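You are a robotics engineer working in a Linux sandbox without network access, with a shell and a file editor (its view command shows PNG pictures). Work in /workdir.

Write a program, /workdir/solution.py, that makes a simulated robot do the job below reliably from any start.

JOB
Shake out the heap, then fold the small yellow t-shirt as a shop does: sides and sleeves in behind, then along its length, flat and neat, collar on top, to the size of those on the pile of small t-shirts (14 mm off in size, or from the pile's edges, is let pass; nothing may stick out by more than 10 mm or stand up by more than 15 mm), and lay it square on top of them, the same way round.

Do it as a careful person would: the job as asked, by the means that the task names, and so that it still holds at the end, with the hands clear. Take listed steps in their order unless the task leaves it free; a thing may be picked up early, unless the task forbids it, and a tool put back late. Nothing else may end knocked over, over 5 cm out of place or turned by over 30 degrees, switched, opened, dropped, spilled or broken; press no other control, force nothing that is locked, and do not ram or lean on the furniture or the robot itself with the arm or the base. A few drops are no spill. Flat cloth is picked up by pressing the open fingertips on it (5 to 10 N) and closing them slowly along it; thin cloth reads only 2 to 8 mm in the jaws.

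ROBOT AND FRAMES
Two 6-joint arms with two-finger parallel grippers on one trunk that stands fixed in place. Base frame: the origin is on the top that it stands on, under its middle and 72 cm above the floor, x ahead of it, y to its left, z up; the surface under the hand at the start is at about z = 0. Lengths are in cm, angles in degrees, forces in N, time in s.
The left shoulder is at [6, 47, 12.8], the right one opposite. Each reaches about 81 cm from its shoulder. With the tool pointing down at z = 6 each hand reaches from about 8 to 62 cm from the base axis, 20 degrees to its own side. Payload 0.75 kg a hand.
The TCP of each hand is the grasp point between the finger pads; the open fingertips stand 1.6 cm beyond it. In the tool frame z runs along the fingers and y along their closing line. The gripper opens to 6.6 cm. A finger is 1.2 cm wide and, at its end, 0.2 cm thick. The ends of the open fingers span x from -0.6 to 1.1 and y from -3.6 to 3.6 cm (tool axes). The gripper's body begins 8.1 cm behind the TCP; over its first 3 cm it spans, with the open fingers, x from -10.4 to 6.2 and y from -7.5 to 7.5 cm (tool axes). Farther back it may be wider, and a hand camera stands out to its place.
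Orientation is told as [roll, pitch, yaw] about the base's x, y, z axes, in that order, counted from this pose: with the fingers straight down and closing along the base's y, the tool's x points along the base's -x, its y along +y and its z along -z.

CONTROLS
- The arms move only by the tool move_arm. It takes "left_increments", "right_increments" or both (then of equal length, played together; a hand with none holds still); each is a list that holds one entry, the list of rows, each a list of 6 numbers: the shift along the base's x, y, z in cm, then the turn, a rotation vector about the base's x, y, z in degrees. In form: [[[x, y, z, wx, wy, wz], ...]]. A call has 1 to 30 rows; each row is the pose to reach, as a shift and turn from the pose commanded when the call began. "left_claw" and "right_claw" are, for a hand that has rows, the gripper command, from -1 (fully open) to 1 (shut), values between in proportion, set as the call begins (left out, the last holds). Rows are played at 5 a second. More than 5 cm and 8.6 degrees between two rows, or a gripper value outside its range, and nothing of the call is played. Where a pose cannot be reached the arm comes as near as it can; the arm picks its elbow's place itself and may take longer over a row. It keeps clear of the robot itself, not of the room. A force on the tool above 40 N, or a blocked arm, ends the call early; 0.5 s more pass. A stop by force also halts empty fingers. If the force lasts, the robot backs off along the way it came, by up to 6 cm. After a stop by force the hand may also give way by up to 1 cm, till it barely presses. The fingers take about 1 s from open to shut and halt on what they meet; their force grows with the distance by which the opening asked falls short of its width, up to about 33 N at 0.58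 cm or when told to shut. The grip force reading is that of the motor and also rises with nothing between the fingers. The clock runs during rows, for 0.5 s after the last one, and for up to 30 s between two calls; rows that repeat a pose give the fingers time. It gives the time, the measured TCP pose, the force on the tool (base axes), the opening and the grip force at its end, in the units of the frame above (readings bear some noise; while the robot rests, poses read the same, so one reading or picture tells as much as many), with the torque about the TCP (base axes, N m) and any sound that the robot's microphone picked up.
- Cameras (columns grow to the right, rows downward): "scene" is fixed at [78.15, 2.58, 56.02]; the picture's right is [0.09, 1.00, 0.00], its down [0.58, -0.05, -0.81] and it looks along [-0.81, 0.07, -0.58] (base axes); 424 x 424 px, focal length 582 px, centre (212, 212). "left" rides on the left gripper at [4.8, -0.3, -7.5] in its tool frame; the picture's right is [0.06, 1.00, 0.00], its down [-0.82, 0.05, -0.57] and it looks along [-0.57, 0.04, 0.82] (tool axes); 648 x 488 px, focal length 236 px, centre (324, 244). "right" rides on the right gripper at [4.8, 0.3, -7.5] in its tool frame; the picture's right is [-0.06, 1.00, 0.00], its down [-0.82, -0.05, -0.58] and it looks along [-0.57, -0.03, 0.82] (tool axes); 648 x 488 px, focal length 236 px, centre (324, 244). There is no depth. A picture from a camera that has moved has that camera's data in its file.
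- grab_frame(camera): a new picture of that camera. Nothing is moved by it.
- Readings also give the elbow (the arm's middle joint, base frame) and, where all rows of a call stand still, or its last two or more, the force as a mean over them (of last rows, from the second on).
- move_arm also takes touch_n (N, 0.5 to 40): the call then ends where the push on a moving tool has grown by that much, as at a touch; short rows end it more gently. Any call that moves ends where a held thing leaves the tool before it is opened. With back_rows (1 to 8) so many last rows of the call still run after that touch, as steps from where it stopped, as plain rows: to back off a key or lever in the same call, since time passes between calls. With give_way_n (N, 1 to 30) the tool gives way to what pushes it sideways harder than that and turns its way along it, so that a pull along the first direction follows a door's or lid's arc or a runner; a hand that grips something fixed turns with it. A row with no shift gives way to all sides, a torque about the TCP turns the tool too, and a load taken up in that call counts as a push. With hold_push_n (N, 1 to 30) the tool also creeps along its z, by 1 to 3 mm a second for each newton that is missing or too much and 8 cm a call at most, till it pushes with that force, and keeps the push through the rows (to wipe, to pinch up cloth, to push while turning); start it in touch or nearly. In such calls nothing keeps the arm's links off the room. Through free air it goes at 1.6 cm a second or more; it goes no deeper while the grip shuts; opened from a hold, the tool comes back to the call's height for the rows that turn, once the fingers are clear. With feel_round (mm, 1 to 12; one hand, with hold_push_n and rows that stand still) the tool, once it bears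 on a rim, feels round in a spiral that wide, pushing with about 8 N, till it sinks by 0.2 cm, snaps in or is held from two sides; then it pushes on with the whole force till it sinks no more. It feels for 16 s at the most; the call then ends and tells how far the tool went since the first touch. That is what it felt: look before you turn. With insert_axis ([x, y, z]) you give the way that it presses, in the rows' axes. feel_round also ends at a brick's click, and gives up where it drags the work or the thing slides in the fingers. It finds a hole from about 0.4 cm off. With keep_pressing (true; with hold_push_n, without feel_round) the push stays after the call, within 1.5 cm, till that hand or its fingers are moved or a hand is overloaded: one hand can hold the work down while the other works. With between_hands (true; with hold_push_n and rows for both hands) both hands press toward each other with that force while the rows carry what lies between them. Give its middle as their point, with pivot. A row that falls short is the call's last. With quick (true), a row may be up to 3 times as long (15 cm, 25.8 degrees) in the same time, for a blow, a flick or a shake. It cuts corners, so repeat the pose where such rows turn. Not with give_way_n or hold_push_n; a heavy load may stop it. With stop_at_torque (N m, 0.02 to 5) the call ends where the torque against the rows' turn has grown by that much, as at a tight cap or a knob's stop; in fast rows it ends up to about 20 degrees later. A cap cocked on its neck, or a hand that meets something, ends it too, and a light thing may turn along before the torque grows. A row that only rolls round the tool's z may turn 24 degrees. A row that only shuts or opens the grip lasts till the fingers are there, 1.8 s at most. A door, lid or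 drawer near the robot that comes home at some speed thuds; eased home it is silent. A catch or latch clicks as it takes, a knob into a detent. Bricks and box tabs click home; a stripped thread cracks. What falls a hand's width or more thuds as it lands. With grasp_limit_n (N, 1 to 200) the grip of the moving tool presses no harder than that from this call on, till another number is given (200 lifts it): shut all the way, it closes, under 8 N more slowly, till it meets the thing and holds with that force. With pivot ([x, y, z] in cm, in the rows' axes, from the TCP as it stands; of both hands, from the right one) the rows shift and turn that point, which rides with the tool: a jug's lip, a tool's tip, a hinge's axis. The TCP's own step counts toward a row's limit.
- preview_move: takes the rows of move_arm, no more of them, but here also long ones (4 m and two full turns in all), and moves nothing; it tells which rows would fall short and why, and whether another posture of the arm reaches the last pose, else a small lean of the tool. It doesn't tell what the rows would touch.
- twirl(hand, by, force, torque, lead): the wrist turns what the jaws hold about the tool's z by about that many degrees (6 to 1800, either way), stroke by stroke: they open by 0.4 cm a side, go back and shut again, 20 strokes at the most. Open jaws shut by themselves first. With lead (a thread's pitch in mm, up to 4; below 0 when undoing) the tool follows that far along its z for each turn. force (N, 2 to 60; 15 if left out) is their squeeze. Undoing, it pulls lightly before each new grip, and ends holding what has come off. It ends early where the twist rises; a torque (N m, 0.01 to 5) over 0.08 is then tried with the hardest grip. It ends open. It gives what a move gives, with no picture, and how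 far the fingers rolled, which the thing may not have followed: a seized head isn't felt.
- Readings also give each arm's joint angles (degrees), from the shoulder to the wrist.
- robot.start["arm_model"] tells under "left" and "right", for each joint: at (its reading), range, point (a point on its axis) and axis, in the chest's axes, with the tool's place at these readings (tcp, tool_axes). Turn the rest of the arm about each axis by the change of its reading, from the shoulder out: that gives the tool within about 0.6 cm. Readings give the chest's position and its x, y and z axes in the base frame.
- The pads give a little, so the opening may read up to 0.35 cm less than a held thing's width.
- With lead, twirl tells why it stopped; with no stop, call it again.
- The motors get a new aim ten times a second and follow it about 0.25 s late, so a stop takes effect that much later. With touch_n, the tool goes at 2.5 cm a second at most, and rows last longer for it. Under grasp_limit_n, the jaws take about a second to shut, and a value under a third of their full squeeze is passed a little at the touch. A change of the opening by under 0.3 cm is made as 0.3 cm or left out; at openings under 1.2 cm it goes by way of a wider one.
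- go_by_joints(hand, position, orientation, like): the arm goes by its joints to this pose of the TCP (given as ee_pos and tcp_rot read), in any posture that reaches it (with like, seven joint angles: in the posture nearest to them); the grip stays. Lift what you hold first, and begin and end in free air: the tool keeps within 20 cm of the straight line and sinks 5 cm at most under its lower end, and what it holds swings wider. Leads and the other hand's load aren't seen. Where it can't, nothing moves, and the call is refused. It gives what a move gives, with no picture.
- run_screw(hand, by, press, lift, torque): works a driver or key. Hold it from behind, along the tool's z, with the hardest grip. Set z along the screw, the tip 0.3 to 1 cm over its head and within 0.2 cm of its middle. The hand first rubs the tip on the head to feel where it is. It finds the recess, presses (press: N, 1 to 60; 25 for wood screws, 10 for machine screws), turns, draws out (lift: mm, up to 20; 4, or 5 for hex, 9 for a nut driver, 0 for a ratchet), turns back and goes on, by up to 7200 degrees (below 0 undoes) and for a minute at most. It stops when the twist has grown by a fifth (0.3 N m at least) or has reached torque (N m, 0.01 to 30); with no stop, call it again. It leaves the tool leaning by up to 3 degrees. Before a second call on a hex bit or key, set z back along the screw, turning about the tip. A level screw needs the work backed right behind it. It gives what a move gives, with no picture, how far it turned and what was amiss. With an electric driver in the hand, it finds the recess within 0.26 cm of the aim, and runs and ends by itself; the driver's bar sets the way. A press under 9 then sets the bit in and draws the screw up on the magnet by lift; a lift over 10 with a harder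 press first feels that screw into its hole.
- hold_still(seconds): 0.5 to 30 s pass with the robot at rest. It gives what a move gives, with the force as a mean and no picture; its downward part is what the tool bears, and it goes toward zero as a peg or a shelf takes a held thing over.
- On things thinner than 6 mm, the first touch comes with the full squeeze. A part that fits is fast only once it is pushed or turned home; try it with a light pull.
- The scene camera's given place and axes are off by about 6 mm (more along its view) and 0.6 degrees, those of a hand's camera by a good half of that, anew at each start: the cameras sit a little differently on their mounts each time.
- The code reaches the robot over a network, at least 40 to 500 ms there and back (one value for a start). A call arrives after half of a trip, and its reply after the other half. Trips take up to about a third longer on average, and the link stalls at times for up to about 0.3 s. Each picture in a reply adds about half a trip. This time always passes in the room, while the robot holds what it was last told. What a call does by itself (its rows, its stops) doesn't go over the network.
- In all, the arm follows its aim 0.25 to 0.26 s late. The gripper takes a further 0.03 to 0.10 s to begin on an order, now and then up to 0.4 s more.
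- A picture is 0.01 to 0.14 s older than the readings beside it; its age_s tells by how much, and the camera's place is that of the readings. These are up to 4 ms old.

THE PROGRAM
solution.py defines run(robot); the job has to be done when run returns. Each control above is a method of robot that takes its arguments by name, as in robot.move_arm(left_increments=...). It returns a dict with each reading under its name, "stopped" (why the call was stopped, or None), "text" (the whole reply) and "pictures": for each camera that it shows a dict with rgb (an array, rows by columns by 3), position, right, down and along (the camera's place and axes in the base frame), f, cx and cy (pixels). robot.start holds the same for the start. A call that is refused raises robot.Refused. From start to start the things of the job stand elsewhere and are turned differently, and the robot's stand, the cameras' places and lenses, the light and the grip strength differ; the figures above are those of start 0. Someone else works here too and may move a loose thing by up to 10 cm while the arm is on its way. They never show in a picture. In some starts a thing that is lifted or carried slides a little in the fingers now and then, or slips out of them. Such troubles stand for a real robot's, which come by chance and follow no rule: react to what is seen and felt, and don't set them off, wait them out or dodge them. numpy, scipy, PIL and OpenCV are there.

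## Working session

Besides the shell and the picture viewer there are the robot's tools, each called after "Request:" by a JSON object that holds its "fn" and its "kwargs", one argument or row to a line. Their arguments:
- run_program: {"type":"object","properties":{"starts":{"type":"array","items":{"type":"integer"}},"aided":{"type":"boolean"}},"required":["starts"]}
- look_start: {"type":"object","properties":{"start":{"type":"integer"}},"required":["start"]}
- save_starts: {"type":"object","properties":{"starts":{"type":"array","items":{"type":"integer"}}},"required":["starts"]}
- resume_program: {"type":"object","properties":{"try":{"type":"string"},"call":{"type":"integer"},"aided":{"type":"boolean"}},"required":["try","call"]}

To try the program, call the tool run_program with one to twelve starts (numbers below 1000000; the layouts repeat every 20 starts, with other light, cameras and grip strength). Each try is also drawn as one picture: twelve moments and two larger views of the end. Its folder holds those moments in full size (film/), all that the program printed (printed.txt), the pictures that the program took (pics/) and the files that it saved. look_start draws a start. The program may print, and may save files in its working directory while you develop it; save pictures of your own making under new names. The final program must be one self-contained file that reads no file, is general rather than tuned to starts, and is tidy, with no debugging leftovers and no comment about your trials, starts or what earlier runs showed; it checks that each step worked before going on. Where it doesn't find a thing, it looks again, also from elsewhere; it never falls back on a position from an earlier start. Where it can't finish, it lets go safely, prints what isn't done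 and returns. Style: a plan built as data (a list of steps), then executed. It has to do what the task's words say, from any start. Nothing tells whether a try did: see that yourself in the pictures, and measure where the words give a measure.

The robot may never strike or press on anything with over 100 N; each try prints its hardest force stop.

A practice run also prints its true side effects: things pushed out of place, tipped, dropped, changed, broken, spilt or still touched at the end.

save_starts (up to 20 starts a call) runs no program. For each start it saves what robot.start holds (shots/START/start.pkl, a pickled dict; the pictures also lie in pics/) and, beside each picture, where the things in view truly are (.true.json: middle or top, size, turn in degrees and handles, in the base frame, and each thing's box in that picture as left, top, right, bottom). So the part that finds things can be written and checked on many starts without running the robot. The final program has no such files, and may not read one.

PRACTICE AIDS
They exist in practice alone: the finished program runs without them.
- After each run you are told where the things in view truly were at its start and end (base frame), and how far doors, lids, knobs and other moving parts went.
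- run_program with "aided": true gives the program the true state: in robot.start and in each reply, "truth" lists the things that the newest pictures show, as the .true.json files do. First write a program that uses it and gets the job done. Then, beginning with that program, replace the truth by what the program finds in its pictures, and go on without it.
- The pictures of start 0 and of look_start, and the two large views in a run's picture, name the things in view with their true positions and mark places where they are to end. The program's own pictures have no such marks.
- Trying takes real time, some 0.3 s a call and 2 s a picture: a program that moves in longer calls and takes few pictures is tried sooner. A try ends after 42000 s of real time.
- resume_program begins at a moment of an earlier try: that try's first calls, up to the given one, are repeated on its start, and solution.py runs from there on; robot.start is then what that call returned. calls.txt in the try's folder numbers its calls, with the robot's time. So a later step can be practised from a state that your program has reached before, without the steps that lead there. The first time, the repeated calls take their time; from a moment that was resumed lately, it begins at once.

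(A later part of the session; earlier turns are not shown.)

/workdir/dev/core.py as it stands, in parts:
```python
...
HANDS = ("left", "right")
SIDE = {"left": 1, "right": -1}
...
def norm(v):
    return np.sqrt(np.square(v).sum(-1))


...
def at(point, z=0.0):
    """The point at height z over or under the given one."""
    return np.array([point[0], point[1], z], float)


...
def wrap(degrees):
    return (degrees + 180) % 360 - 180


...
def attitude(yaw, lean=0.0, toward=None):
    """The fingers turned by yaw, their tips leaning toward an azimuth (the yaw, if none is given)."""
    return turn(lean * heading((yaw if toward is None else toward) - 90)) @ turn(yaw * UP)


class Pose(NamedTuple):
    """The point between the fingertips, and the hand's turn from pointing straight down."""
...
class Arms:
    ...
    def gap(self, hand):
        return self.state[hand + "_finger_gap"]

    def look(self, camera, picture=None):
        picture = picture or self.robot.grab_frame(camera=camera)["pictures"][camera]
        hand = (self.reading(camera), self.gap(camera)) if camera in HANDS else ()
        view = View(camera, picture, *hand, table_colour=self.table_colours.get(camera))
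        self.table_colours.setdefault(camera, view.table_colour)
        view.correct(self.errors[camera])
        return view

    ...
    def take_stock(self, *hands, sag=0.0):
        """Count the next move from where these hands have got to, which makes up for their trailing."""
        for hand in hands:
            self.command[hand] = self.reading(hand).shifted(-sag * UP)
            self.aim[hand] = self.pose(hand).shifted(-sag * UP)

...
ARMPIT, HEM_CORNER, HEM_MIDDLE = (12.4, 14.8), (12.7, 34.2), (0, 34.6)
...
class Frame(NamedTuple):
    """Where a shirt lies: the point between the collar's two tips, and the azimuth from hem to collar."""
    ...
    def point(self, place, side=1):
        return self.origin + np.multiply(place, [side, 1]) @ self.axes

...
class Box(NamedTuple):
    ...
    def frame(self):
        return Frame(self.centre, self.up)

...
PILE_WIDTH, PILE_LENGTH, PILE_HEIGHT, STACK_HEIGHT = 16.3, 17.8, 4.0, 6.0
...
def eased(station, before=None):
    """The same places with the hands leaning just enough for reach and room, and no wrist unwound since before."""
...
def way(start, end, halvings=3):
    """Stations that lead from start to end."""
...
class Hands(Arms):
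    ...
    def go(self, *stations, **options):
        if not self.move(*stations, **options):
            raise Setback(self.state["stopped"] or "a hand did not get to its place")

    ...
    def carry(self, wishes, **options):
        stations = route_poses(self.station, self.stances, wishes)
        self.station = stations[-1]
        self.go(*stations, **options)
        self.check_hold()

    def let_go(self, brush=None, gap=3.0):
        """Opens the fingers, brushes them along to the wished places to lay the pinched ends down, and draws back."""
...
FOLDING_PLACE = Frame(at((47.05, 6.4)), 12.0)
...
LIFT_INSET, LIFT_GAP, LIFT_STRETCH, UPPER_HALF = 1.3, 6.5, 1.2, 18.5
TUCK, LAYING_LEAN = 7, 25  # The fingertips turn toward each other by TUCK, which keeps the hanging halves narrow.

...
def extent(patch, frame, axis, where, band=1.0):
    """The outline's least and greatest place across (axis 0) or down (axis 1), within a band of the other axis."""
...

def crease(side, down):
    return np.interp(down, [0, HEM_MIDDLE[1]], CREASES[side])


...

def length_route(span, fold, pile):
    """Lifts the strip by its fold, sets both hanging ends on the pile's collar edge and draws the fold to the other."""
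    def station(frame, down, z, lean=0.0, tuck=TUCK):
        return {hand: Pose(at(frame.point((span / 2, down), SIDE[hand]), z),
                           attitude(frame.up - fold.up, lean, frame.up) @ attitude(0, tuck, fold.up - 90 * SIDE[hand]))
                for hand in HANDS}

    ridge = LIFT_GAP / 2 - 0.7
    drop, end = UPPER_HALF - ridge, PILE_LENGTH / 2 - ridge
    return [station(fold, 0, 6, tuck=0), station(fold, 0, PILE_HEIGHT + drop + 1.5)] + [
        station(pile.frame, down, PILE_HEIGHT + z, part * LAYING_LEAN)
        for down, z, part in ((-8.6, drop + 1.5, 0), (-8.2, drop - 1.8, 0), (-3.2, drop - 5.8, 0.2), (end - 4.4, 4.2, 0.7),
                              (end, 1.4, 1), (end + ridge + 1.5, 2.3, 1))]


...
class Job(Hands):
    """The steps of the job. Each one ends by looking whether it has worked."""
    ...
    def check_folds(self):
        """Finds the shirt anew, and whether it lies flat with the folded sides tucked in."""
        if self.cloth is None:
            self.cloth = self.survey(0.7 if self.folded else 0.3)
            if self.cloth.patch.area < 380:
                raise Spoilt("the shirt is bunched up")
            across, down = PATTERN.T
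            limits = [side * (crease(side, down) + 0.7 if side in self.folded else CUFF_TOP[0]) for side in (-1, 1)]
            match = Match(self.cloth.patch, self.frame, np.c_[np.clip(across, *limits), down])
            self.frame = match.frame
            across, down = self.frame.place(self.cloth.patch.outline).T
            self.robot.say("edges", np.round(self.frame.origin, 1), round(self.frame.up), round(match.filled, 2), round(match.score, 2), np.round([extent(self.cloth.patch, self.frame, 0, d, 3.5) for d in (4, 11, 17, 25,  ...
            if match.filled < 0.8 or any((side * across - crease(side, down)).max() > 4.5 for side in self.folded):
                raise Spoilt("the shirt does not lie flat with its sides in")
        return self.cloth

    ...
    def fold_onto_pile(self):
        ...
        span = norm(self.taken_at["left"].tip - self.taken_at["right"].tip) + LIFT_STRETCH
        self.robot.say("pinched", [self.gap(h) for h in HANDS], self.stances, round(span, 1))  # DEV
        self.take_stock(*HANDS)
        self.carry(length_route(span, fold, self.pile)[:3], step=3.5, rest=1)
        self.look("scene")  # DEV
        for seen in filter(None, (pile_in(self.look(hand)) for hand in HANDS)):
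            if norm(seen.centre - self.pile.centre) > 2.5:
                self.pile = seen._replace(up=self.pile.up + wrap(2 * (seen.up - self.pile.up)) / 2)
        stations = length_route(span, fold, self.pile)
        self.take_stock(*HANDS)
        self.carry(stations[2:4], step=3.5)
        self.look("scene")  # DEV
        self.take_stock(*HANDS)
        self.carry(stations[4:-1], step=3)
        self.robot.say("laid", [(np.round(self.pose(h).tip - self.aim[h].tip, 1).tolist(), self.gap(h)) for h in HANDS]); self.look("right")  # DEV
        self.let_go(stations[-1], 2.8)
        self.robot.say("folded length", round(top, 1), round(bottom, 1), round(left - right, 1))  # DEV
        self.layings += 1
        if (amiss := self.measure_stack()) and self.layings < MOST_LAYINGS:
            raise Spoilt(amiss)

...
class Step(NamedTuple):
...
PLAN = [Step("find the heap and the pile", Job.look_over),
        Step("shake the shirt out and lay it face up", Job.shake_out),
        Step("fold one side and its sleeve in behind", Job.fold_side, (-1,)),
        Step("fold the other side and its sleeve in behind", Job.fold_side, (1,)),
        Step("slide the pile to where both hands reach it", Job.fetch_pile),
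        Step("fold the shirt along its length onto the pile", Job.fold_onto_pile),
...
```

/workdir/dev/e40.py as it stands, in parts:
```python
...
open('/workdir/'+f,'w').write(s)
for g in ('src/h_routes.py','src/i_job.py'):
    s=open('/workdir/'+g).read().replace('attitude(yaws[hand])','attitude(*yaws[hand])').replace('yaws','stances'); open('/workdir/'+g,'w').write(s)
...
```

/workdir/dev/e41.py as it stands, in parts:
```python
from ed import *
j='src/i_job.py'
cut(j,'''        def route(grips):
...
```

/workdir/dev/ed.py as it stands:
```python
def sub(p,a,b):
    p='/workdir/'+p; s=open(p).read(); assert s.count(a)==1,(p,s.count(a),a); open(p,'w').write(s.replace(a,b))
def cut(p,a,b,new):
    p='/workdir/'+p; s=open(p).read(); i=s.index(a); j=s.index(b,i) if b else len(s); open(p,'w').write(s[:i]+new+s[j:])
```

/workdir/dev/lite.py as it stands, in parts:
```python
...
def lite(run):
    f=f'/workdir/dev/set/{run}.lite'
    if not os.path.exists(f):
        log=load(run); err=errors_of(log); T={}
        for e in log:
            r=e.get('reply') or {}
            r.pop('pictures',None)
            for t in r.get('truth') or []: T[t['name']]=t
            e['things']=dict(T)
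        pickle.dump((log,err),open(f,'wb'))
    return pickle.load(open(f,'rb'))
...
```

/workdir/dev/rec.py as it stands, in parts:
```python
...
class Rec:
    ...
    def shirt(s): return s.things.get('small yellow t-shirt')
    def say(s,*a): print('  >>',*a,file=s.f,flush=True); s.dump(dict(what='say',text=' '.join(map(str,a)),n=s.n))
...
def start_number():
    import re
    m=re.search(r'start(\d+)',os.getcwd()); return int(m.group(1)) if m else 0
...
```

```bash
cd /workdir/dev; export OMP_NUM_THREADS=1; cat > e1.py <<'E'
from ed import *
cut('src/h_routes.py','def length_route',None,'''def length_route(span, fold, pile):
    """Lifts the strip by its fold, sets both hanging ends on the pile's collar edge and draws the fold to the other."""
    def station(frame, down, z, lean=0.0, tuck=TUCK):
        return {hand: Pose(at(frame.point((span / 2, down), SIDE[hand]), z),
                           attitude(frame.up - fold.up, lean, frame.up) @ attitude(0, tuck, fold.up - 90 * SIDE[hand]))
                for hand in HANDS}

    ridge, goal = LIFT_GAP / 2 - 0.7, Frame(pile.frame.point((-BULGE, 0)), pile.up)
    drop, end = UPPER_HALF - ridge, PILE_LENGTH / 2 - ridge
    return [station(fold, 0, 6, tuck=0), station(fold, 0, PILE_HEIGHT + drop + 1.5)] + [
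        station(goal, down, PILE_HEIGHT + z, part * LAYING_LEAN)
        for down, z, part in ((-8.6, drop + 1.5, 0), (-8.5, drop - 0.4, 0), (-8.2, drop - 1.9, 0), (-3.2, drop - 5.6, 0.2),
                              (end - 4.4, 4.6, 0.7), (end, 1.8, 1), (end + ridge + 1.5, 2.7, 1))]
''')
sub('src/h_routes.py','TUCK, LAYING_LEAN = 7, 25 ','BULGE = 0.3  # The side that is folded last bulges, which shifts the middle of the shirt to the left.\nTUCK, LAYING_LEAN = 15, 25 ')
sub('src/h_routes.py','''def crease(side, down):''','''def hem_rolled(patch, frame):
    return np.mean([np.ptp(extent(patch, frame, 1, across, 0.6)) for across in (-6, 0, 6)]) < HEM_MIDDLE[1] - 2


def crease(side, down):''')
sub('src/i_job.py','''            if face_up and abs(wrap(match.frame.up - FOLDING_PLACE.up)) < 15 \\
                    and norm(match.frame.origin - FOLDING_PLACE.origin) < 8:
''','''            placed = abs(wrap(match.frame.up - FOLDING_PLACE.up)) < 15 and norm(match.frame.origin - FOLDING_PLACE.origin) < 8
            if face_up and placed and not hem_rolled(cloth.patch, match.frame):
''')
sub('src/i_job.py','.max() > 4.5 for side','.max() > 3.5 for side')
cut('src/i_job.py','        stations = length_route(span, fold, self.pile)\n','        self.robot.say("folded length"','''                self.carry(length_route(span, fold, self.pile)[2:3], step=3.5, rest=1)
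        *stations, brush = length_route(span, fold, self.pile)[3:]
        for station in stations:
            self.take_stock(*HANDS)
            self.carry([station], step=3.3)
            self.robot.say("laid", [(np.round(self.pose(h).tip - self.aim[h].tip, 1).tolist(), self.gap(h)) for h in HANDS]); self.look("scene")  # DEV
        self.let_go(brush, 2.8)
''')
E
python3 e1.py; ../build.sh; cat fake.py; cat > ../solution.py <<'E'
import sys; sys.path.insert(0,'/workdir/dev')
import core, time, traceback, itertools
from core import *
from rec import Rec, start_number
STARTS=[100,103,104,105,109,111,112,113,114,115,116,119]
D={-1:(6.9,6.2),1:(7.1,5.9)}; G={-1:(6.7,6.2),1:(6.7,5.9)}
V=list(itertools.product((12,17,22),(0.4,1.4),(D,G)))
report=Job.report
def pat(job):
    report(job); P=job.pile; R=job.robot
    def pose(a,d,z): return {'right':Pose(at(P.frame.point((a,d)),z),attitude(P.up,0))}
    job.go(*way(job.aim,eased(pose(-2,-2,13))),step=10,gaps={'right':3.5}); job.take_stock('right')
    for a,d in ((-2,-3),(-2,-1),(-2,1)):
        job.go(eased(pose(a,d,9)),eased(pose(a,d,4.6)),eased(pose(a,d,10)),step=2.5); job.look('right'); R.say('pat',R.shirt['top_z'],R.shirt['centre'])
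    job.go(eased(pose(a,d,16))); report(job)
def run(robot):
    R=Rec(robot,limit=75); n=start_number(); k=STARTS.index(n) if n in STARTS else n%12
    core.TUCK,core.LIFT_STRETCH,core.CREASES=V[k]; R.say('variant',V[k]); core.MOST_LAYINGS=1
    core.PLAN[-1]=Step('pat',pat)
    try: core.run(R)
    except TimeoutError: R.say('timeout')
    except Exception: R.say('crash',traceback.format_exc())
E
time ./dry.sh 100 103 104 105 109 111 112 113 114 115 116 119
```

```text
"""Kinematic stand-in with a paper shirt: only for catching crashes, reach and row limits."""
import pickle, numpy as np, sys, os, importlib.util, json, glob, cv2
from scipy.spatial.transform import Rotation as Rot
import core
from core import at,norm,unit,heading,azimuth,Frame,UP
class Fake:
    class Refused(Exception): pass
    def __init__(s,n):
        s.start=pickle.load(open(f'/workdir/shots/{n%20}/start.pkl','rb')); s.T={}; s.rng=np.random.default_rng(n)
        for f in glob.glob(f'/workdir/shots/{n%20}/pics/*.true.json'):
            for t in json.load(open(f))['things']: s.T[t['name']]=t
        s.start['truth']=list(s.T.values()); s.st=dict(s.start); s.k=0; s.X=None; s.held={}; s.top=0; s.up=1
        g=np.array([(a,d) for a in np.arange(-21,21,.3) for d in np.arange(0,36,.3) if cv2.pointPolygonTest(np.float32(core.PATTERN),(a,d),True)>=.2])
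        H,C=core.HEM_CORNER,core.CUFF_TOP
        s.U=np.r_[[(-H[0],H[1]),H,C,(-C[0],C[1]),core.NAPE],g]
        s.fl=np.array([norm(s.U-(a,7.8))<1 for a in(-4.4,0,4.4)]); s.start['pictures']={c:s.grab_frame(c)['pictures'][c] for c in s.start['pictures']}
    def truth(s):
        if s.X is not None: s.T['small yellow t-shirt']=dict(s.T['small yellow t-shirt'],own_corners=s.X[:4].round(1).tolist(),neck=s.X[4].round(1).tolist())
        return list(s.T.values())
    def tip(s,h):
        M=Rot.from_euler('xyz',s.st[h+'_tcp_rot'],degrees=True).as_matrix(); return np.array(s.st[h+'_ee_pos'])-1.6*M[:,2],M
    def grab_frame(s,camera):
        p=dict(s.start['pictures'][camera])
        if camera!='scene':
            t,M=s.tip(camera); M0=Rot.from_euler('xyz',s.start[camera+'_tcp_rot'],degrees=True).as_matrix(); D=M@M0.T
            p['position']=s.st[camera+'_ee_pos']+D@np.subtract(p['position'],s.start[camera+'_ee_pos'])
            for k in('right','down','along'): p[k]=D@p[k]
        im=np.zeros_like(p['rgb']); im[:]=(170,115,70); ax=np.array([p['right'],p['down'],p['along']]).T
        def dots(X,col):
            L=(X-p['position'])@ax; L=L[L[:,2]>2]
            for l in L: cv2.circle(im,(int(16*(p['cx']-.5+p['f']*l[0]/l[2])),int(16*(p['cy']-.5+p['f']*l[1]/l[2]))),int(16*.25*p['f']/l[2]),col,-1,shift=4)
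        w=s.T['folded white t-shirt']; u=w['yaw']+90; F=Frame(at(w['centre'],3.5)+7.8*heading(u)+.5*heading(u+90),u); k=(abs(s.U[:,0])<8)&(s.U[:,1]<17.6)
        dots(F.point(s.U[k]),(215,212,208))
        q=norm((s.U-(0,0))/(5.2,5.5)); dots(F.point(s.U[(q>.7)&(q<.95)]),(185,182,180))
        for f,c in zip(s.fl,((215,70,60),(130,80,170),(215,70,60))): dots(F.point(s.U[f]),c)
        X=s.X
        if X is None:
            c=np.array(s.T['small yellow t-shirt']['own_corners'])[[0,2,3]]; X=np.array([at(c[0]+a*(c[1]-c[0])+b*(c[2]-c[0]),.3) for a in np.arange(0,1,.012) for b in np.arange(0,1-a,.012)])
        up=s.up
        if len(s.held)==2 and s.top>30 and s.X is not None:
            l,r=s.tip('left')[0],s.tip('right')[0]; X=(l+r)/2+np.outer(s.U[:,0],unit(l-r))+np.outer(s.U[:,1]-34,UP)
            up=(norm(s.held['left']-s.X[0])<norm(s.held['left']-s.X[1]))==((p['position']-l)@np.cross(l-r,UP)>0)
        dots(X,(190,165,70))
        if s.X is not None and up:
            for f,c in zip(s.fl,((215,90,60),(130,90,140),(215,90,60))): dots(X[f],c)
        p['rgb']=im; return {'pictures':{camera:p},'text':'taken','truth':s.truth()}
    def drop(s):
        A=np.array(list(s.held.values())); B=np.array([at(s.tip(h)[0]) for h in s.held])
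        if s.top>26 and len(A)==2:
            U=s.U[[2,3]][::s.rng.choice([1,-1])] if s.X is None else s.U[[norm(s.X-a).argmin() for a in A]]
            e=unit(U[0]-U[1]); q=s.U-U.mean(0); E=unit(B[0]-B[1]); N=np.cross(E,UP); N*=np.sign(N@([29,4,0]-B.mean(0))); d=q@[e[1],-e[0]]
            s.X=B.mean(0)+np.outer(q@e,E)+np.outer(abs(d) if s.X is None else d*np.sign(d.mean()),N)+.3*UP
            s.up=np.cross(s.X[4]-s.X[0],s.X[1]-s.X[0])[2]<0
        elif s.X is None: pass
        elif s.top>20:
            e=unit(A[0]-A[1]); q=s.X-A.mean(0); E=unit(B[0]-B[1]); s.X=B.mean(0)+np.outer(q@e,E)+np.outer(abs(q@np.cross(e,UP)),np.cross(E,UP))+5*UP; s.up=1
        elif len(A)==2 and norm(A[0]-A[1])>24:
            e=unit(A[0]-A[1]); n=np.cross(e,UP); q=s.X-A.mean(0); d=q@n; E=unit(B[0]-B[1]); s.X=B.mean(0)+np.outer(q@e,E)+np.outer(abs(d)*np.sign(d.mean()),np.cross(E,UP))+.3*UP
        elif norm(A-B).max()>5 and norm(B-at(s.X.mean(0))).min()<norm(A-at(s.X.mean(0))).max()+3:
            for a,b in zip(A,B):
                e=unit(a-b); d=(s.X-(a+b)/2)@e; k=(d>0)&((norm(s.X-a)<14)|(norm(a-b)>26)); s.X=s.X-np.outer(2*d*k,e)
        s.held={}; s.top=0
    def move_arm(s,**k):
        s.st=dict(s.st); s.k+=1
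        if any(k.get(h+'_claw',1)<1 for h in s.held): s.drop()
        for h in('left','right'):
            if h+'_increments' not in k: continue
            rows=np.array(k[h+'_increments'][0]); assert 1<=len(rows)<=30; q=3 if k.get('quick') else 1
            a=np.r_[np.zeros((1,6)),rows]; assert np.linalg.norm(np.diff(a[:,:3],axis=0),axis=1).max()<=5*q,'step'
            r=Rot.from_rotvec(a[:,3:],degrees=True); assert np.degrees((r[1:]*r[:-1].inv()).magnitude()).max()<=8.6*q,'turn'
            R0=Rot.from_euler('xyz',s.st[h+'_tcp_rot'],degrees=True)
            if h in s.held: s.top=max(s.top,s.st[h+'_ee_pos'][2]+rows[:,2].max()-1.6)
            s.st[h+'_ee_pos']=list(np.round(s.st[h+'_ee_pos']+rows[-1,:3],2)); s.st[h+'_tcp_rot']=list(np.round((r[-1]*R0).as_euler('xyz',degrees=True),1))
            if h+'_claw' in k:
                assert -1<=k[h+'_claw']<=1; s.st[h+'_finger_gap']=max(.4,3.3*(1-k[h+'_claw']))
                if k[h+'_claw']==1: s.held[h]=at(s.tip(h)[0])
        s.st['t']+=len(rows)*.2+.7+2*('hold_push_n' in k); s.st['truth']=s.truth()
        return s.st
if __name__=='__main__':
    sp=importlib.util.spec_from_file_location('sol','/workdir/solution.py'); m=importlib.util.module_from_spec(sp); sp.loader.exec_module(m)
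    core.fit_camera_errors=lambda V:({k:0*v for k,v in core.SPREAD.items()},{'left':999,'right':999})
    core.MOST_LAYINGS=int(os.environ.get("ML",1))
    op=core.push_poses
    def pp(p):
        r=op(p); f.T['folded white t-shirt']=dict(f.T['folded white t-shirt'],centre=list(at(p.goal.centre,3)),yaw=p.goal.up-90)
        if f.X is not None and f.X[:,2].mean()>4: f.X=p.goal.centre+(f.X-p.pile.centre)@core.turn((p.goal.up-p.pile.up)*UP).T
        return r
    core.push_poses=pp
    for n in sys.argv[1:]:
        os.makedirs(f'/tmp/f_start{n}',exist_ok=True); os.chdir(f'/tmp/f_start{n}'); f=Fake(int(n)); m.run(f); print(n,'t',round(f.st['t']),'off',None if f.X is None else np.round((f.X.min(0)+f.X.max(0))/2-f.T['folded white t-shirt']['centre'],1))
        os.system("grep '>>' trace.txt | grep -i 'setback' | cut -c1-150; rm -f log.pk")
== 100 variant (12, 0.4, {-1: (6.9, 6.2), 1: (7.1, 5.9)});facing None [30.  6.  0.] 90;facing None [30.  0.  0.] 90;did hem;facing True [30.  6.  0.] 90;did hem;folded -1;folded 1;push right [ 32. -14.] 8 risk 0.57;pinched [0.4, 0.4] {'left': (np.float64(-78.38169383679927), 30),;folded length 0.1 34.7 14.0;push right [ 29.  -26.8] -22 risk 0.58;
== 103 variant (12, 0.4, {-1: (6.7, 6.2), 1: (6.7, 5.9)});facing None [30.  6.  0.] 110;facing None [30. 12.  0.] 110;did hem;facing True [30.  6.  0.] 110;did hem;folded -1;folded 1;push right [ 30. -17.] 18 risk 0.58;pinched [0.4, 0.4] {'left': (np.float64(-77.77564166440584), 30),;folded length 0.0 34.7 13.7;push right [ 28.  -32.2] -7 risk 0.58;
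== 104 variant (12, 1.4, {-1: (6.9, 6.2), 1: (7.1, 5.9)});facing None [30.  6.  0.] 90;facing None [30.  0.  0.] 90;did hem;facing True [30.  6.  0.] 90;did hem;folded -1;folded 1;push right [ 31. -14.] 11 risk 0.64;pinched [0.4, 0.4] {'left': (np.float64(-77.96685847632642), 30),;folded length -0.0 34.7 13.8;push right [ 27.2 -47.7] 6 risk 0.64;
== 105 variant (12, 1.4, {-1: (6.7, 6.2), 1: (6.7, 5.9)});facing None [30.  6.  0.] 90;facing None [36. 12.  0.] 90;did hem;facing False [30.  6.  0.] 90;did swap;did hem;folded -1;folded 1;push right [ 28. -17.] 27 risk 1.11;pinched [0.4, 0.4] {'left': (np.float64(-77.67899147005325), 20),;folded length 0.1 34.6 13.9;push right [ 28.9 -29. ] 32 risk 1.12;
== 109 variant (17, 0.4, {-1: (6.9, 6.2), 1: (7.1, 5.9)});facing None [30.  6.  0.] 110;facing None [36.  6.  0.] 110;did hem;facing True [30.  6.  0.] 110;did hem;folded -1;folded 1;push right [ 32. -14.] 8 risk 1.04;pinched [0.4, 0.4] {'left': (np.float64(-78.45436698059207), 20),;folded length 0.1 34.7 13.9;push right [ 31.1 -24.8] -37 risk 1.04;
== 111 variant (17, 0.4, {-1: (6.7, 6.2), 1: (6.7, 5.9)});facing None [30.  6.  0.] 90;facing None [30.  0.  0.] 90;did hem;facing False [30.  6.  0.] 90;did swap;did hem;folded -1;folded 1;push right [ 32. -15.] 19 risk 0.48;pinched [0.4, 0.4] {'left': (np.float64(-77.96493414729925), 30),;folded length 0.1 34.7 13.7;push right [ 36.9 -30.6] -6 risk 0.47;
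== 112 variant (17, 1.4, {-1: (6.9, 6.2), 1: (7.1, 5.9)});facing None [30.  6.  0.] 90;facing None [30.  0.  0.] 90;did hem;facing False [30.  6.  0.] 90;did swap;did hem;folded -1;folded 1;push right [ 30. -17.] 19 risk 0.97;pinched [0.4, 0.4] {'left': (np.float64(-77.90675367707692), 30),;folded length 0.1 34.7 14.2;push right [ 29.1 -32.9] 19 risk 0.98;
== 113 variant (17, 1.4, {-1: (6.7, 6.2), 1: (6.7, 5.9)});facing None [30.  0.  0.] 110;facing None [36.  6.  0.] 90;did hem;facing False [30.  0.  0.] 110;did swap;did hem;folded -1;folded 1;push right [ 31. -15.] 13 risk 0.32;pinched [0.4, 0.4] {'left': (np.float64(-78.27028098308632), 20),;folded length 0.2 34.7 13.5;push right [ 36.2 -42.6] -7 risk 0.32;
== 114 variant (22, 0.4, {-1: (6.9, 6.2), 1: (7.1, 5.9)});facing None [30.  6.  0.] 70;facing None [24.  0.  0.] 70;did hem;facing False [30.  6.  0.] 70;did swap;did hem;folded -1;folded 1;push right [ 31. -16.] 17 risk 0.23;pinched [0.4, 0.4] {'left': (np.float64(-77.85962913062981), 20),;folded length 0.1 34.7 13.9;push right [ 36.5 -41.6] 17 risk 0.23;
== 115 variant (22, 0.4, {-1: (6.7, 6.2), 1: (6.7, 5.9)});facing None [30.  6.  0.] 110;facing None [30. 12.  0.] 110;did hem;facing True [30.  6.  0.] 110;did hem;folded -1;folded 1;push right [ 30. -17.] 19 risk 0.47;pinched [0.4, 0.4] {'left': (np.float64(-77.96548061318491), 20),;folded length 0.0 34.7 13.7;push right [ 29.2 -41. ] -1 risk 0.48;
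== 116 variant (22, 1.4, {-1: (6.9, 6.2), 1: (7.1, 5.9)});facing None [30.  6.  0.] 90;facing None [30. 12.  0.] 90;did hem;facing False [30.  6.  0.] 90;did swap;did hem;folded -1;folded 1;push right [ 32. -14.] 14 risk 0.65;pinched [0.4, 0.4] {'left': (np.float64(-77.93592103830926), 20),;folded length 0.1 34.7 14.0;push right [ 33.6 -31.3] -31 risk 0.64;
== 119 variant (22, 1.4, {-1: (6.7, 6.2), 1: (6.7, 5.9)});facing None [30.  6.  0.] 90;facing None [36. 12.  0.] 90;did hem;facing False [30.  6.  0.] 90;did swap;did hem;folded -1;folded 1;push right [ 31. -15.] 11 risk 0.82;pinched [0.4, 0.4] {'left': (np.float64(-77.68918018921495), 20),;folded length 0.1 34.6 14.0;push right [ 29.1 -35.2] 16 risk 0.83;
Not done: the folded shirt is 26 mm off in size and is 32 mm off the pile's edge
Not done: the folded shirt is 25 mm off in size and is 32 mm off the pile's edge
100 t 189 off [ 2.1 -1.3  2. ]
Not done: the folded shirt is 29 mm off in size and is 28 mm off the pile's edge
Not done: the folded shirt is 28 mm off in size and is 28 mm off the pile's edge
103 t 185 off [ 2.7 -0.9  2. ]
Not done: the folded shirt is 25 mm off in size and is 31 mm off the pile's edge
Not done: the folded shirt is 25 mm off in size and is 31 mm off the pile's edge
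104 t 189 off [2.7 0.3 2. ]
Not done: the folded shirt is 28 mm off in size and is 27 mm off the pile's edge
Not done: the folded shirt is 28 mm off in size and is 27 mm off the pile's edge
105 t 202 off [2.1 1.  2. ]
Not done: the folded shirt is 26 mm off in size and is 33 mm off the pile's edge
Not done: the folded shirt is 25 mm off in size and is 33 mm off the pile's edge
109 t 191 off [ 1.6 -1.8  2. ]
Not done: the folded shirt is 28 mm off in size and is 28 mm off the pile's edge
Not done: the folded shirt is 28 mm off in size and is 28 mm off the pile's edge
111 t 206 off [ 2.6 -0.8  2. ]
Not done: the folded shirt is 23 mm off in size and is 27 mm off the pile's edge
Not done: the folded shirt is 23 mm off in size and is 27 mm off the pile's edge
112 t 205 off [2.4 0.6 2. ]
Not done: the folded shirt is 28 mm off in size and is 28 mm off the pile's edge
Not done: the folded shirt is 28 mm off in size and is 28 mm off the pile's edge
113 t 209 off [ 2.6 -0.9  2. ]
Not done: the folded shirt is 22 mm off in size and is 27 mm off the pile's edge
Not done: the folded shirt is 22 mm off in size and is 28 mm off the pile's edge
114 t 207 off [2.4 0.7 2. ]
Not done: the folded shirt is 28 mm off in size and is 28 mm off the pile's edge
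Not done: the folded shirt is 28 mm off in size and is 28 mm off the pile's edge
115 t 189 off [ 2.7 -0.2  2. ]
Not done: the folded shirt is 23 mm off in size and is 33 mm off the pile's edge
Not done: the folded shirt is 23 mm off in size and is 33 mm off the pile's edge
116 t 210 off [ 1.8 -1.6  2. ]
Not done: the folded shirt is 26 mm off in size and is 31 mm off the pile's edge
Not done: the folded shirt is 26 mm off in size and is 31 mm off the pile's edge
119 t 204 off [2.6 0.7 2. ]
real	1m18.926s
user	2m25.262s
sys	0m3.292s
```

```bash
cd /workdir; cp -r src dev/src015
```

```text
(no output)
```

Request:
{"fn": "run_program", "kwargs": {
  "starts": [100,103,104,105,109,111,112,113,114,115,116,119],
  "aided": true
}}

```text
start 100: the program ran to its end; ended at 182 s after 102 calls; force stops 0; side effects: nieta tee is still touched; picture: runs/015_start100/film.png
truly, at the start (base frame, cm): small yellow t-shirt middle [35.6, 7.1, 2.1], its own corners (two of the hem, then the upper outer ends) [[42.1, -0.5, 0.2], [41.7, 4.7, 2.2], [45.3, 14.6, 0.3], [25.8, 5.3, 0.1]], the middle of its top edge [40.3, 14.9, 0.8], 26% lying open; folded white t-shirt middle [29.0, -26.8, 3.0], turned -112.0 degrees; folded pink t-shirt middle [29.2, -27.2, 1.0], turned -113.0 degrees
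truly, at the end (base frame, cm): small yellow t-shirt middle [28.8, 6.8, 0.6], its own corners (two of the hem, then the upper outer ends) [[10.0, 15.8, 0.2], [13.9, -7.8, 0.9], [34.0, -3.3, 0.1], [34.4, 20.0, 0.1]], the middle of its top edge [44.6, 8.4, 0.2], 82% lying open; folded white t-shirt middle [29.0, -26.8, 3.0], turned -112.0 degrees; folded pink t-shirt middle [29.2, -27.2, 1.0], turned -113.0 degrees; glass cloth middle [74.2, 21.5, 16.1], its own corners [[80.5, 31.3, 5.9], [66.7, 13.7, 5.7], [67.9, 12.6, 6.0], [82.0, 29.5, 6.0]], 13% lying open
truly, parts that move: lowest towel arm turns from 0 (shut) to 122 (open) degrees: 42 at the start, 42 to 42 on the way, 42 at the end; top towel arm turns from 0 (shut) to 122 (open) degrees: 12 at the start, 12 to 12 on the way, 12 at the end; second towel arm turns from 0 (shut) to 122 (open) degrees: 77 at the start, 77 to 77 on the way, 77 at the end

start 103: the program ran to its end; ended at 218 s after 132 calls; force stops 0; side effects: none; picture: runs/015_start103/film.png
truly, at the start (base frame, cm): small yellow t-shirt middle [35.6, 7.0, 2.1], its own corners (two of the hem, then the upper outer ends) [[40.4, -1.7, 0.2], [41.1, 3.5, 2.2], [46.6, 12.5, 0.3], [25.6, 7.3, 0.1]], the middle of its top edge [41.7, 13.8, 0.8], 27% lying open; folded white t-shirt middle [28.0, -32.2, 3.0], turned -97.0 degrees; folded pink t-shirt middle [28.3, -32.5, 1.0], turned -99.0 degrees
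truly, at the end (base frame, cm): small yellow t-shirt middle [28.4, -31.2, 5.8], its own corners (two of the hem, then the upper outer ends) [[35.3, -26.7, 4.5], [31.2, -35.1, 4.3], [33.5, -31.2, 4.1], [33.2, -34.9, 4.9]], the middle of its top edge [37.3, -33.5, 4.1], 28% lying open; folded white t-shirt middle [28.8, -31.1, 3.0], turned -102.0 degrees; folded pink t-shirt middle [29.3, -31.3, 1.0], turned -104.0 degrees
truly, parts that move: top towel arm turns from 0 (shut) to 122 (open) degrees: 12 at the start, 12 to 12 on the way, 12 at the end; lowest towel arm turns from 0 (shut) to 122 (open) degrees: 42 at the start, 42 to 42 on the way, 42 at the end

start 104: the program ran to its end; ended at 238 s after 136 calls; force stops 0; side effects: nieta pile is still touched; nieta tee is still touched; picture: runs/015_start104/film.png
truly, at the start (base frame, cm): small yellow t-shirt middle [40.7, 2.1, 2.1], its own corners (two of the hem, then the upper outer ends) [[49.9, -1.6, 0.2], [47.2, 2.8, 2.2], [45.9, 13.3, 0.3], [32.8, -3.9, 0.1]], the middle of its top edge [41.2, 11.3, 0.8], 26% lying open
truly, at the end (base frame, cm): small yellow t-shirt middle [29.3, -45.9, 5.5], its own corners (two of the hem, then the upper outer ends) [[32.8, -38.8, 4.8], [34.3, -48.1, 4.6], [33.1, -45.3, 4.6], [35.5, -46.0, 4.7]], the middle of its top edge [38.8, -46.7, 4.0], 29% lying open; folded white t-shirt middle [29.6, -46.2, 3.0], turned -88.0 degrees; folded pink t-shirt middle [29.9, -46.0, 1.0], turned -91.0 degrees
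truly, parts that move: top towel arm turns from 0 (shut) to 122 (open) degrees: 12 at the start, 12 to 12 on the way, 12 at the end

start 105: the program ran to its end; ended at 251 s after 167 calls; force stops 0; side effects: none; picture: runs/015_start105/film.png
truly, at the start (base frame, cm): small yellow t-shirt middle [35.2, 7.4, 2.1], its own corners (two of the hem, then the upper outer ends) [[25.3, 8.2, 0.2], [29.2, 4.8, 2.2], [33.6, -4.8, 0.3], [41.0, 15.5, 0.1]], the middle of its top edge [37.4, -1.5, 0.8], 26% lying open; folded white t-shirt middle [28.9, -29.0, 3.0], turned -58.0 degrees; folded pink t-shirt middle [29.3, -29.1, 1.0], turned -59.0 degrees
truly, at the end (base frame, cm): small yellow t-shirt middle [27.2, -28.2, 5.5], its own corners (two of the hem, then the upper outer ends) [[30.2, -20.6, 4.7], [33.9, -30.2, 4.2], [28.0, -24.1, 4.6], [30.0, -22.0, 4.7]], the middle of its top edge [36.7, -26.0, 4.1], 30% lying open; folded white t-shirt middle [27.6, -27.9, 3.0], turned -63.0 degrees; folded pink t-shirt middle [27.7, -27.9, 1.0], turned -65.0 degrees; top towel arm middle [71.7, 31.3, 35.0], turned to 12.0 degrees (shut 0.0, open 122.0)
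truly, parts that move: lowest towel arm turns from 0 (shut) to 122 (open) degrees: 42 at the start, 42 to 42 on the way, 42 at the end; top towel arm turns from 0 (shut) to 122 (open) degrees: 12 at the start, 12 to 12 on the way, 12 at the end
The shirt lies folded on the pile.
The shirt lies folded on the pile.

start 109: the program ran to its end; ended at 240 s after 153 calls; force stops 0; side effects: none; picture: runs/015_start109/film.png
truly, at the start (base frame, cm): small yellow t-shirt middle [35.2, 7.3, 2.1], its own corners (two of the hem, then the upper outer ends) [[25.3, 6.5, 0.2], [29.7, 3.8, 2.2], [35.7, -4.9, 0.3], [39.5, 16.3, 0.1]], the middle of its top edge [38.9, -1.0, 0.8], 27% lying open; folded white t-shirt middle [31.1, -24.8, 3.0], turned -127.0 degrees; folded pink t-shirt middle [31.2, -25.2, 1.0], turned -128.0 degrees; top towel arm middle [71.7, 31.3, 35.0], turned to 12.0 degrees (shut 0.0, open 122.0)
truly, at the end (base frame, cm): small yellow t-shirt middle [30.2, -25.2, 5.3], its own corners (two of the hem, then the upper outer ends) [[38.0, -25.5, 4.5], [30.6, -31.3, 4.6], [34.4, -28.8, 4.1], [34.6, -27.5, 4.7]], the middle of its top edge [37.8, -31.4, 4.3], 32% lying open; folded white t-shirt middle [31.0, -25.7, 3.0], turned -131.0 degrees
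truly, parts that move: top towel arm turns from 0 (shut) to 122 (open) degrees: 12 at the start, 12 to 12 on the way, 12 at the end; lowest towel arm turns from 0 (shut) to 122 (open) degrees: 42 at the start, 42 to 42 on the way, 42 at the end; second towel arm turns from 0 (shut) to 122 (open) degrees: 77 at the start, 77 to 77 on the way, 77 at the end
Not done: the folded shirt is 19 mm off in size
Not done: the folded shirt is 20 mm off in size

start 111: the program ran to its end; ended at 249 s after 153 calls; force stops 0; side effects: none; picture: runs/015_start111/film.png
truly, at the start (base frame, cm): small yellow t-shirt middle [35.3, 7.4, 2.1], its own corners (two of the hem, then the upper outer ends) [[25.7, 10.1, 0.2], [28.9, 6.0, 2.2], [31.3, -4.2, 0.3], [42.5, 14.3, 0.1]], the middle of its top edge [35.8, -1.7, 0.8], 27% lying open; folded white t-shirt middle [36.9, -30.6, 3.0], turned -96.0 degrees; folded pink t-shirt middle [37.1, -30.9, 1.0], turned -97.0 degrees; glass cloth middle [74.2, 21.5, 16.1], its own corners [[80.5, 31.3, 5.9], [66.7, 13.7, 5.7], [67.9, 12.6, 6.0], [82.0, 29.5, 6.0]], 13% lying open; lowest towel arm middle [76.5, 24.4, 26.0], turned to 42.0 degrees (shut 0.0, open 122.0)
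truly, at the end (base frame, cm): small yellow t-shirt middle [36.4, -29.8, 5.4], its own corners (two of the hem, then the upper outer ends) [[43.3, -29.0, 4.7], [40.4, -32.9, 5.0], [40.2, -31.6, 4.4], [41.0, -28.9, 5.3]], the middle of its top edge [46.0, -32.0, 4.1], 29% lying open; folded white t-shirt middle [36.9, -29.9, 3.0], turned -102.0 degrees; folded pink t-shirt middle [37.3, -30.0, 1.0], turned -102.0 degrees
truly, parts that move: lowest towel arm turns from 0 (shut) to 122 (open) degrees: 42 at the start, 42 to 42 on the way, 42 at the end; top towel arm turns from 0 (shut) to 122 (open) degrees: 12 at the start, 12 to 12 on the way, 12 at the end; second towel arm turns from 0 (shut) to 122 (open) degrees: 77 at the start, 77 to 77 on the way, 77 at the end
Not done: the folded shirt is 19 mm off in size
Not done: the folded shirt is 17 mm off in size

start 112: the program ran to its end; ended at 221 s after 145 calls; force stops 0; side effects: nieta pile was pushed out of place; picture: runs/015_start112/film.png
truly, at the start (base frame, cm): small yellow t-shirt middle [35.7, 7.5, 2.1], its own corners (two of the hem, then the upper outer ends) [[40.8, 16.0, 0.2], [36.0, 14.0, 2.2], [25.5, 14.3, 0.3], [40.5, -1.2, 0.1]], the middle of its top edge [26.7, 9.4, 0.8], 27% lying open; top towel arm middle [71.7, 31.3, 35.0], turned to 12.0 degrees (shut 0.0, open 122.0); folded white t-shirt middle [29.1, -32.9, 3.0], turned -71.0 degrees; folded pink t-shirt middle [29.5, -33.1, 1.0], turned -72.0 degrees; glass cloth middle [74.2, 21.5, 16.1], its own corners [[80.5, 31.3, 5.9], [66.7, 13.7, 5.7], [67.9, 12.6, 6.0], [82.0, 29.5, 6.0]], 13% lying open; lowest towel arm middle [76.5, 24.4, 26.0], turned to 42.0 degrees (shut 0.0, open 122.0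)
truly, at the end (base frame, cm): small yellow t-shirt middle [28.1, -17.1, 5.5], its own corners (two of the hem, then the upper outer ends) [[31.8, -11.1, 4.5], [34.0, -17.9, 5.0], [33.6, -16.8, 4.4], [31.6, -14.5, 4.8]], the middle of its top edge [36.5, -12.4, 4.1], 31% lying open; folded white t-shirt middle [28.7, -16.9, 3.0], turned -65.0 degrees; folded pink t-shirt middle [28.7, -17.0, 1.0], turned -66.0 degrees
truly, parts that move: top towel arm turns from 0 (shut) to 122 (open) degrees: 12 at the start, 12 to 12 on the way, 12 at the end; lowest towel arm turns from 0 (shut) to 122 (open) degrees: 42 at the start, 42 to 42 on the way, 42 at the end
Could not shake the shirt out and lay it face up: the cloth is not in the fingers

start 113: the program ran to its end; ended at 243 s after 165 calls; force stops 0; side effects: none; picture: runs/015_start113/film.png
truly, at the start (base frame, cm): small yellow t-shirt middle [35.5, 7.0, 2.1], its own corners (two of the hem, then the upper outer ends) [[38.2, -2.5, 0.2], [40.1, 2.3, 2.2], [47.5, 9.8, 0.3], [25.9, 9.6, 0.1]], the middle of its top edge [43.0, 12.2, 0.8], 27% lying open; folded white t-shirt middle [36.2, -42.6, 3.0], turned -97.0 degrees; folded pink t-shirt middle [36.5, -42.9, 1.0], turned -98.0 degrees; top towel arm middle [71.7, 31.3, 35.0], turned to 12.0 degrees (shut 0.0, open 122.0)
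truly, at the end (base frame, cm): small yellow t-shirt middle [35.1, -40.7, 5.3], its own corners (two of the hem, then the upper outer ends) [[42.2, -37.9, 4.2], [39.8, -43.9, 4.7], [39.3, -40.2, 4.7], [39.1, -43.4, 5.2]], the middle of its top edge [43.8, -44.1, 4.3], 29% lying open; folded white t-shirt middle [35.5, -41.0, 3.0], turned -103.0 degrees; top towel arm middle [71.7, 31.3, 35.0], turned to 12.0 degrees (shut 0.0, open 122.0); folded pink t-shirt middle [35.9, -41.2, 1.0], turned -104.0 degrees
truly, parts that move: top towel arm turns from 0 (shut) to 122 (open) degrees: 12 at the start, 12 to 12 on the way, 12 at the end; lowest towel arm turns from 0 (shut) to 122 (open) degrees: 42 at the start, 42 to 42 on the way, 42 at the end
Not done: the folded shirt is 17 mm off in size
Not done: the folded shirt is 15 mm off in size

start 114: the program ran to its end; ended at 244 s after 147 calls; force stops 0; side effects: none; picture: runs/015_start114/film.png
truly, at the start (base frame, cm): small yellow t-shirt middle [35.6, 7.1, 2.1], its own corners (two of the hem, then the upper outer ends) [[42.0, -0.6, 0.2], [41.7, 4.6, 2.2], [45.5, 14.4, 0.3], [25.8, 5.5, 0.1]], the middle of its top edge [40.4, 14.8, 0.8], 27% lying open; folded white t-shirt middle [36.5, -41.6, 3.0], turned -73.0 degrees; folded pink t-shirt middle [36.8, -41.8, 1.0], turned -74.0 degrees
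truly, at the end (base frame, cm): small yellow t-shirt middle [36.2, -40.4, 5.5], its own corners (two of the hem, then the upper outer ends) [[41.1, -35.2, 4.6], [42.0, -41.0, 4.6], [41.4, -38.1, 4.1], [39.4, -42.0, 5.9]], the middle of its top edge [45.4, -37.9, 4.2], 29% lying open; folded white t-shirt middle [37.0, -40.0, 3.0], turned -79.0 degrees; folded pink t-shirt middle [37.2, -40.0, 1.0], turned -80.0 degrees
truly, parts that move: lowest towel arm turns from 0 (shut) to 122 (open) degrees: 42 at the start, 42 to 42 on the way, 42 at the end; top towel arm turns from 0 (shut) to 122 (open) degrees: 12 at the start, 12 to 12 on the way, 12 at the end
Not done: the folded shirt sticks out by 14 mm

start 115: the program ran to its end; ended at 243 s after 153 calls; force stops 0; side effects: none; picture: runs/015_start115/film.png
truly, at the start (base frame, cm): small yellow t-shirt middle [35.7, 7.2, 2.1], its own corners (two of the hem, then the upper outer ends) [[45.2, 4.1, 0.2], [42.2, 8.3, 2.2], [40.0, 18.7, 0.3], [28.3, 0.5, 0.1]], the middle of its top edge [35.6, 16.3, 0.8], 26% lying open; glass cloth middle [74.2, 21.5, 16.1], its own corners [[80.5, 31.3, 5.9], [66.7, 13.7, 5.7], [67.9, 12.6, 6.0], [82.0, 29.5, 6.0]], 13% lying open; lowest towel arm middle [76.5, 24.4, 26.0], turned to 42.0 degrees (shut 0.0, open 122.0); folded white t-shirt middle [29.2, -41.0, 3.0], turned -91.0 degrees; folded pink t-shirt middle [29.5, -41.3, 1.0], turned -92.0 degrees
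truly, at the end (base frame, cm): small yellow t-shirt middle [28.4, -39.3, 5.7], its own corners (two of the hem, then the upper outer ends) [[34.4, -37.3, 4.6], [32.6, -41.2, 4.3], [33.5, -43.3, 4.1], [32.1, -38.6, 5.5]], the middle of its top edge [37.6, -40.7, 4.5], 28% lying open; folded white t-shirt middle [28.6, -39.5, 3.0], turned -99.0 degrees; folded pink t-shirt middle [28.7, -39.6, 1.0], turned -100.0 degrees
truly, parts that move: lowest towel arm turns from 0 (shut) to 122 (open) degrees: 42 at the start, 42 to 42 on the way, 42 at the end; top towel arm turns from 0 (shut) to 122 (open) degrees: 12 at the start, 12 to 12 on the way, 12 at the end

start 116: the program ran to its end; ended at 241 s after 155 calls; force stops 0; side effects: none; picture: runs/015_start116/film.png
truly, at the start (base frame, cm): small yellow t-shirt middle [35.6, 7.0, 2.1], its own corners (two of the hem, then the upper outer ends) [[40.6, -1.6, 0.2], [41.2, 3.6, 2.2], [46.5, 12.7, 0.3], [25.6, 7.1, 0.1]], the middle of its top edge [41.6, 13.9, 0.8], 27% lying open; folded white t-shirt middle [33.6, -31.3, 3.0], turned -121.0 degrees; folded pink t-shirt middle [33.7, -31.7, 1.0], turned -123.0 degrees; glass cloth middle [74.2, 21.5, 16.1], its own corners [[80.5, 31.3, 5.9], [66.7, 13.7, 5.7], [67.9, 12.6, 6.0], [82.0, 29.5, 6.0]], 13% lying open; lowest towel arm middle [76.5, 24.4, 26.0], turned to 42.0 degrees (shut 0.0, open 122.0)
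truly, at the end (base frame, cm): small yellow t-shirt middle [33.1, -31.3, 5.4], its own corners (two of the hem, then the upper outer ends) [[41.3, -30.4, 4.5], [37.4, -36.0, 4.5], [36.8, -30.5, 4.8], [36.2, -34.0, 5.4]], the middle of its top edge [39.7, -38.6, 4.6], 29% lying open; folded white t-shirt middle [33.6, -31.4, 3.0], turned -126.0 degrees; folded pink t-shirt middle [33.9, -31.5, 1.0], turned -127.0 degrees
truly, parts that move: lowest towel arm turns from 0 (shut) to 122 (open) degrees: 42 at the start, 42 to 42 on the way, 42 at the end; top towel arm turns from 0 (shut) to 122 (open) degrees: 12 at the start, 12 to 12 on the way, 12 at the end
Not done: the folded shirt is 20 mm off in size

start 119: the program ran to its end; ended at 240 s after 167 calls; force stops 0; side effects: none; picture: runs/015_start119/film.png
truly, at the start (base frame, cm): small yellow t-shirt middle [35.6, 7.6, 2.1], its own corners (two of the hem, then the upper outer ends) [[36.9, 17.4, 0.2], [33.3, 13.7, 2.2], [23.5, 9.8, 0.3], [43.4, 1.4, 0.1]], the middle of its top edge [26.6, 5.8, 0.8], 26% lying open; folded white t-shirt middle [29.1, -35.2, 3.0], turned -74.0 degrees; folded pink t-shirt middle [29.5, -35.4, 1.0], turned -75.0 degrees
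truly, at the end (base frame, cm): small yellow t-shirt middle [28.0, -33.9, 5.5], its own corners (two of the hem, then the upper outer ends) [[33.4, -31.2, 5.4], [35.1, -38.0, 4.9], [33.3, -35.6, 5.3], [33.1, -31.2, 5.1]], the middle of its top edge [37.2, -31.8, 4.2], 30% lying open; folded white t-shirt middle [28.5, -33.8, 3.0], turned -81.0 degrees; folded pink t-shirt middle [28.6, -33.8, 1.0], turned -82.0 degrees
truly, parts that move: lowest towel arm turns from 0 (shut) to 122 (open) degrees: 42 at the start, 42 to 42 on the way, 42 at the end; second towel arm turns from 0 (shut) to 122 (open) degrees: 77 at the start, 77 to 77 on the way, 77 at the end; top towel arm turns from 0 (shut) to 122 (open) degrees: 12 at the start, 12 to 12 on the way, 12 at the end
Not done: the folded shirt is 15 mm off in size and is 16 mm off the pile's edge and sticks out by 14 mm
Not done: the folded shirt is 16 mm off the pile's edge
```

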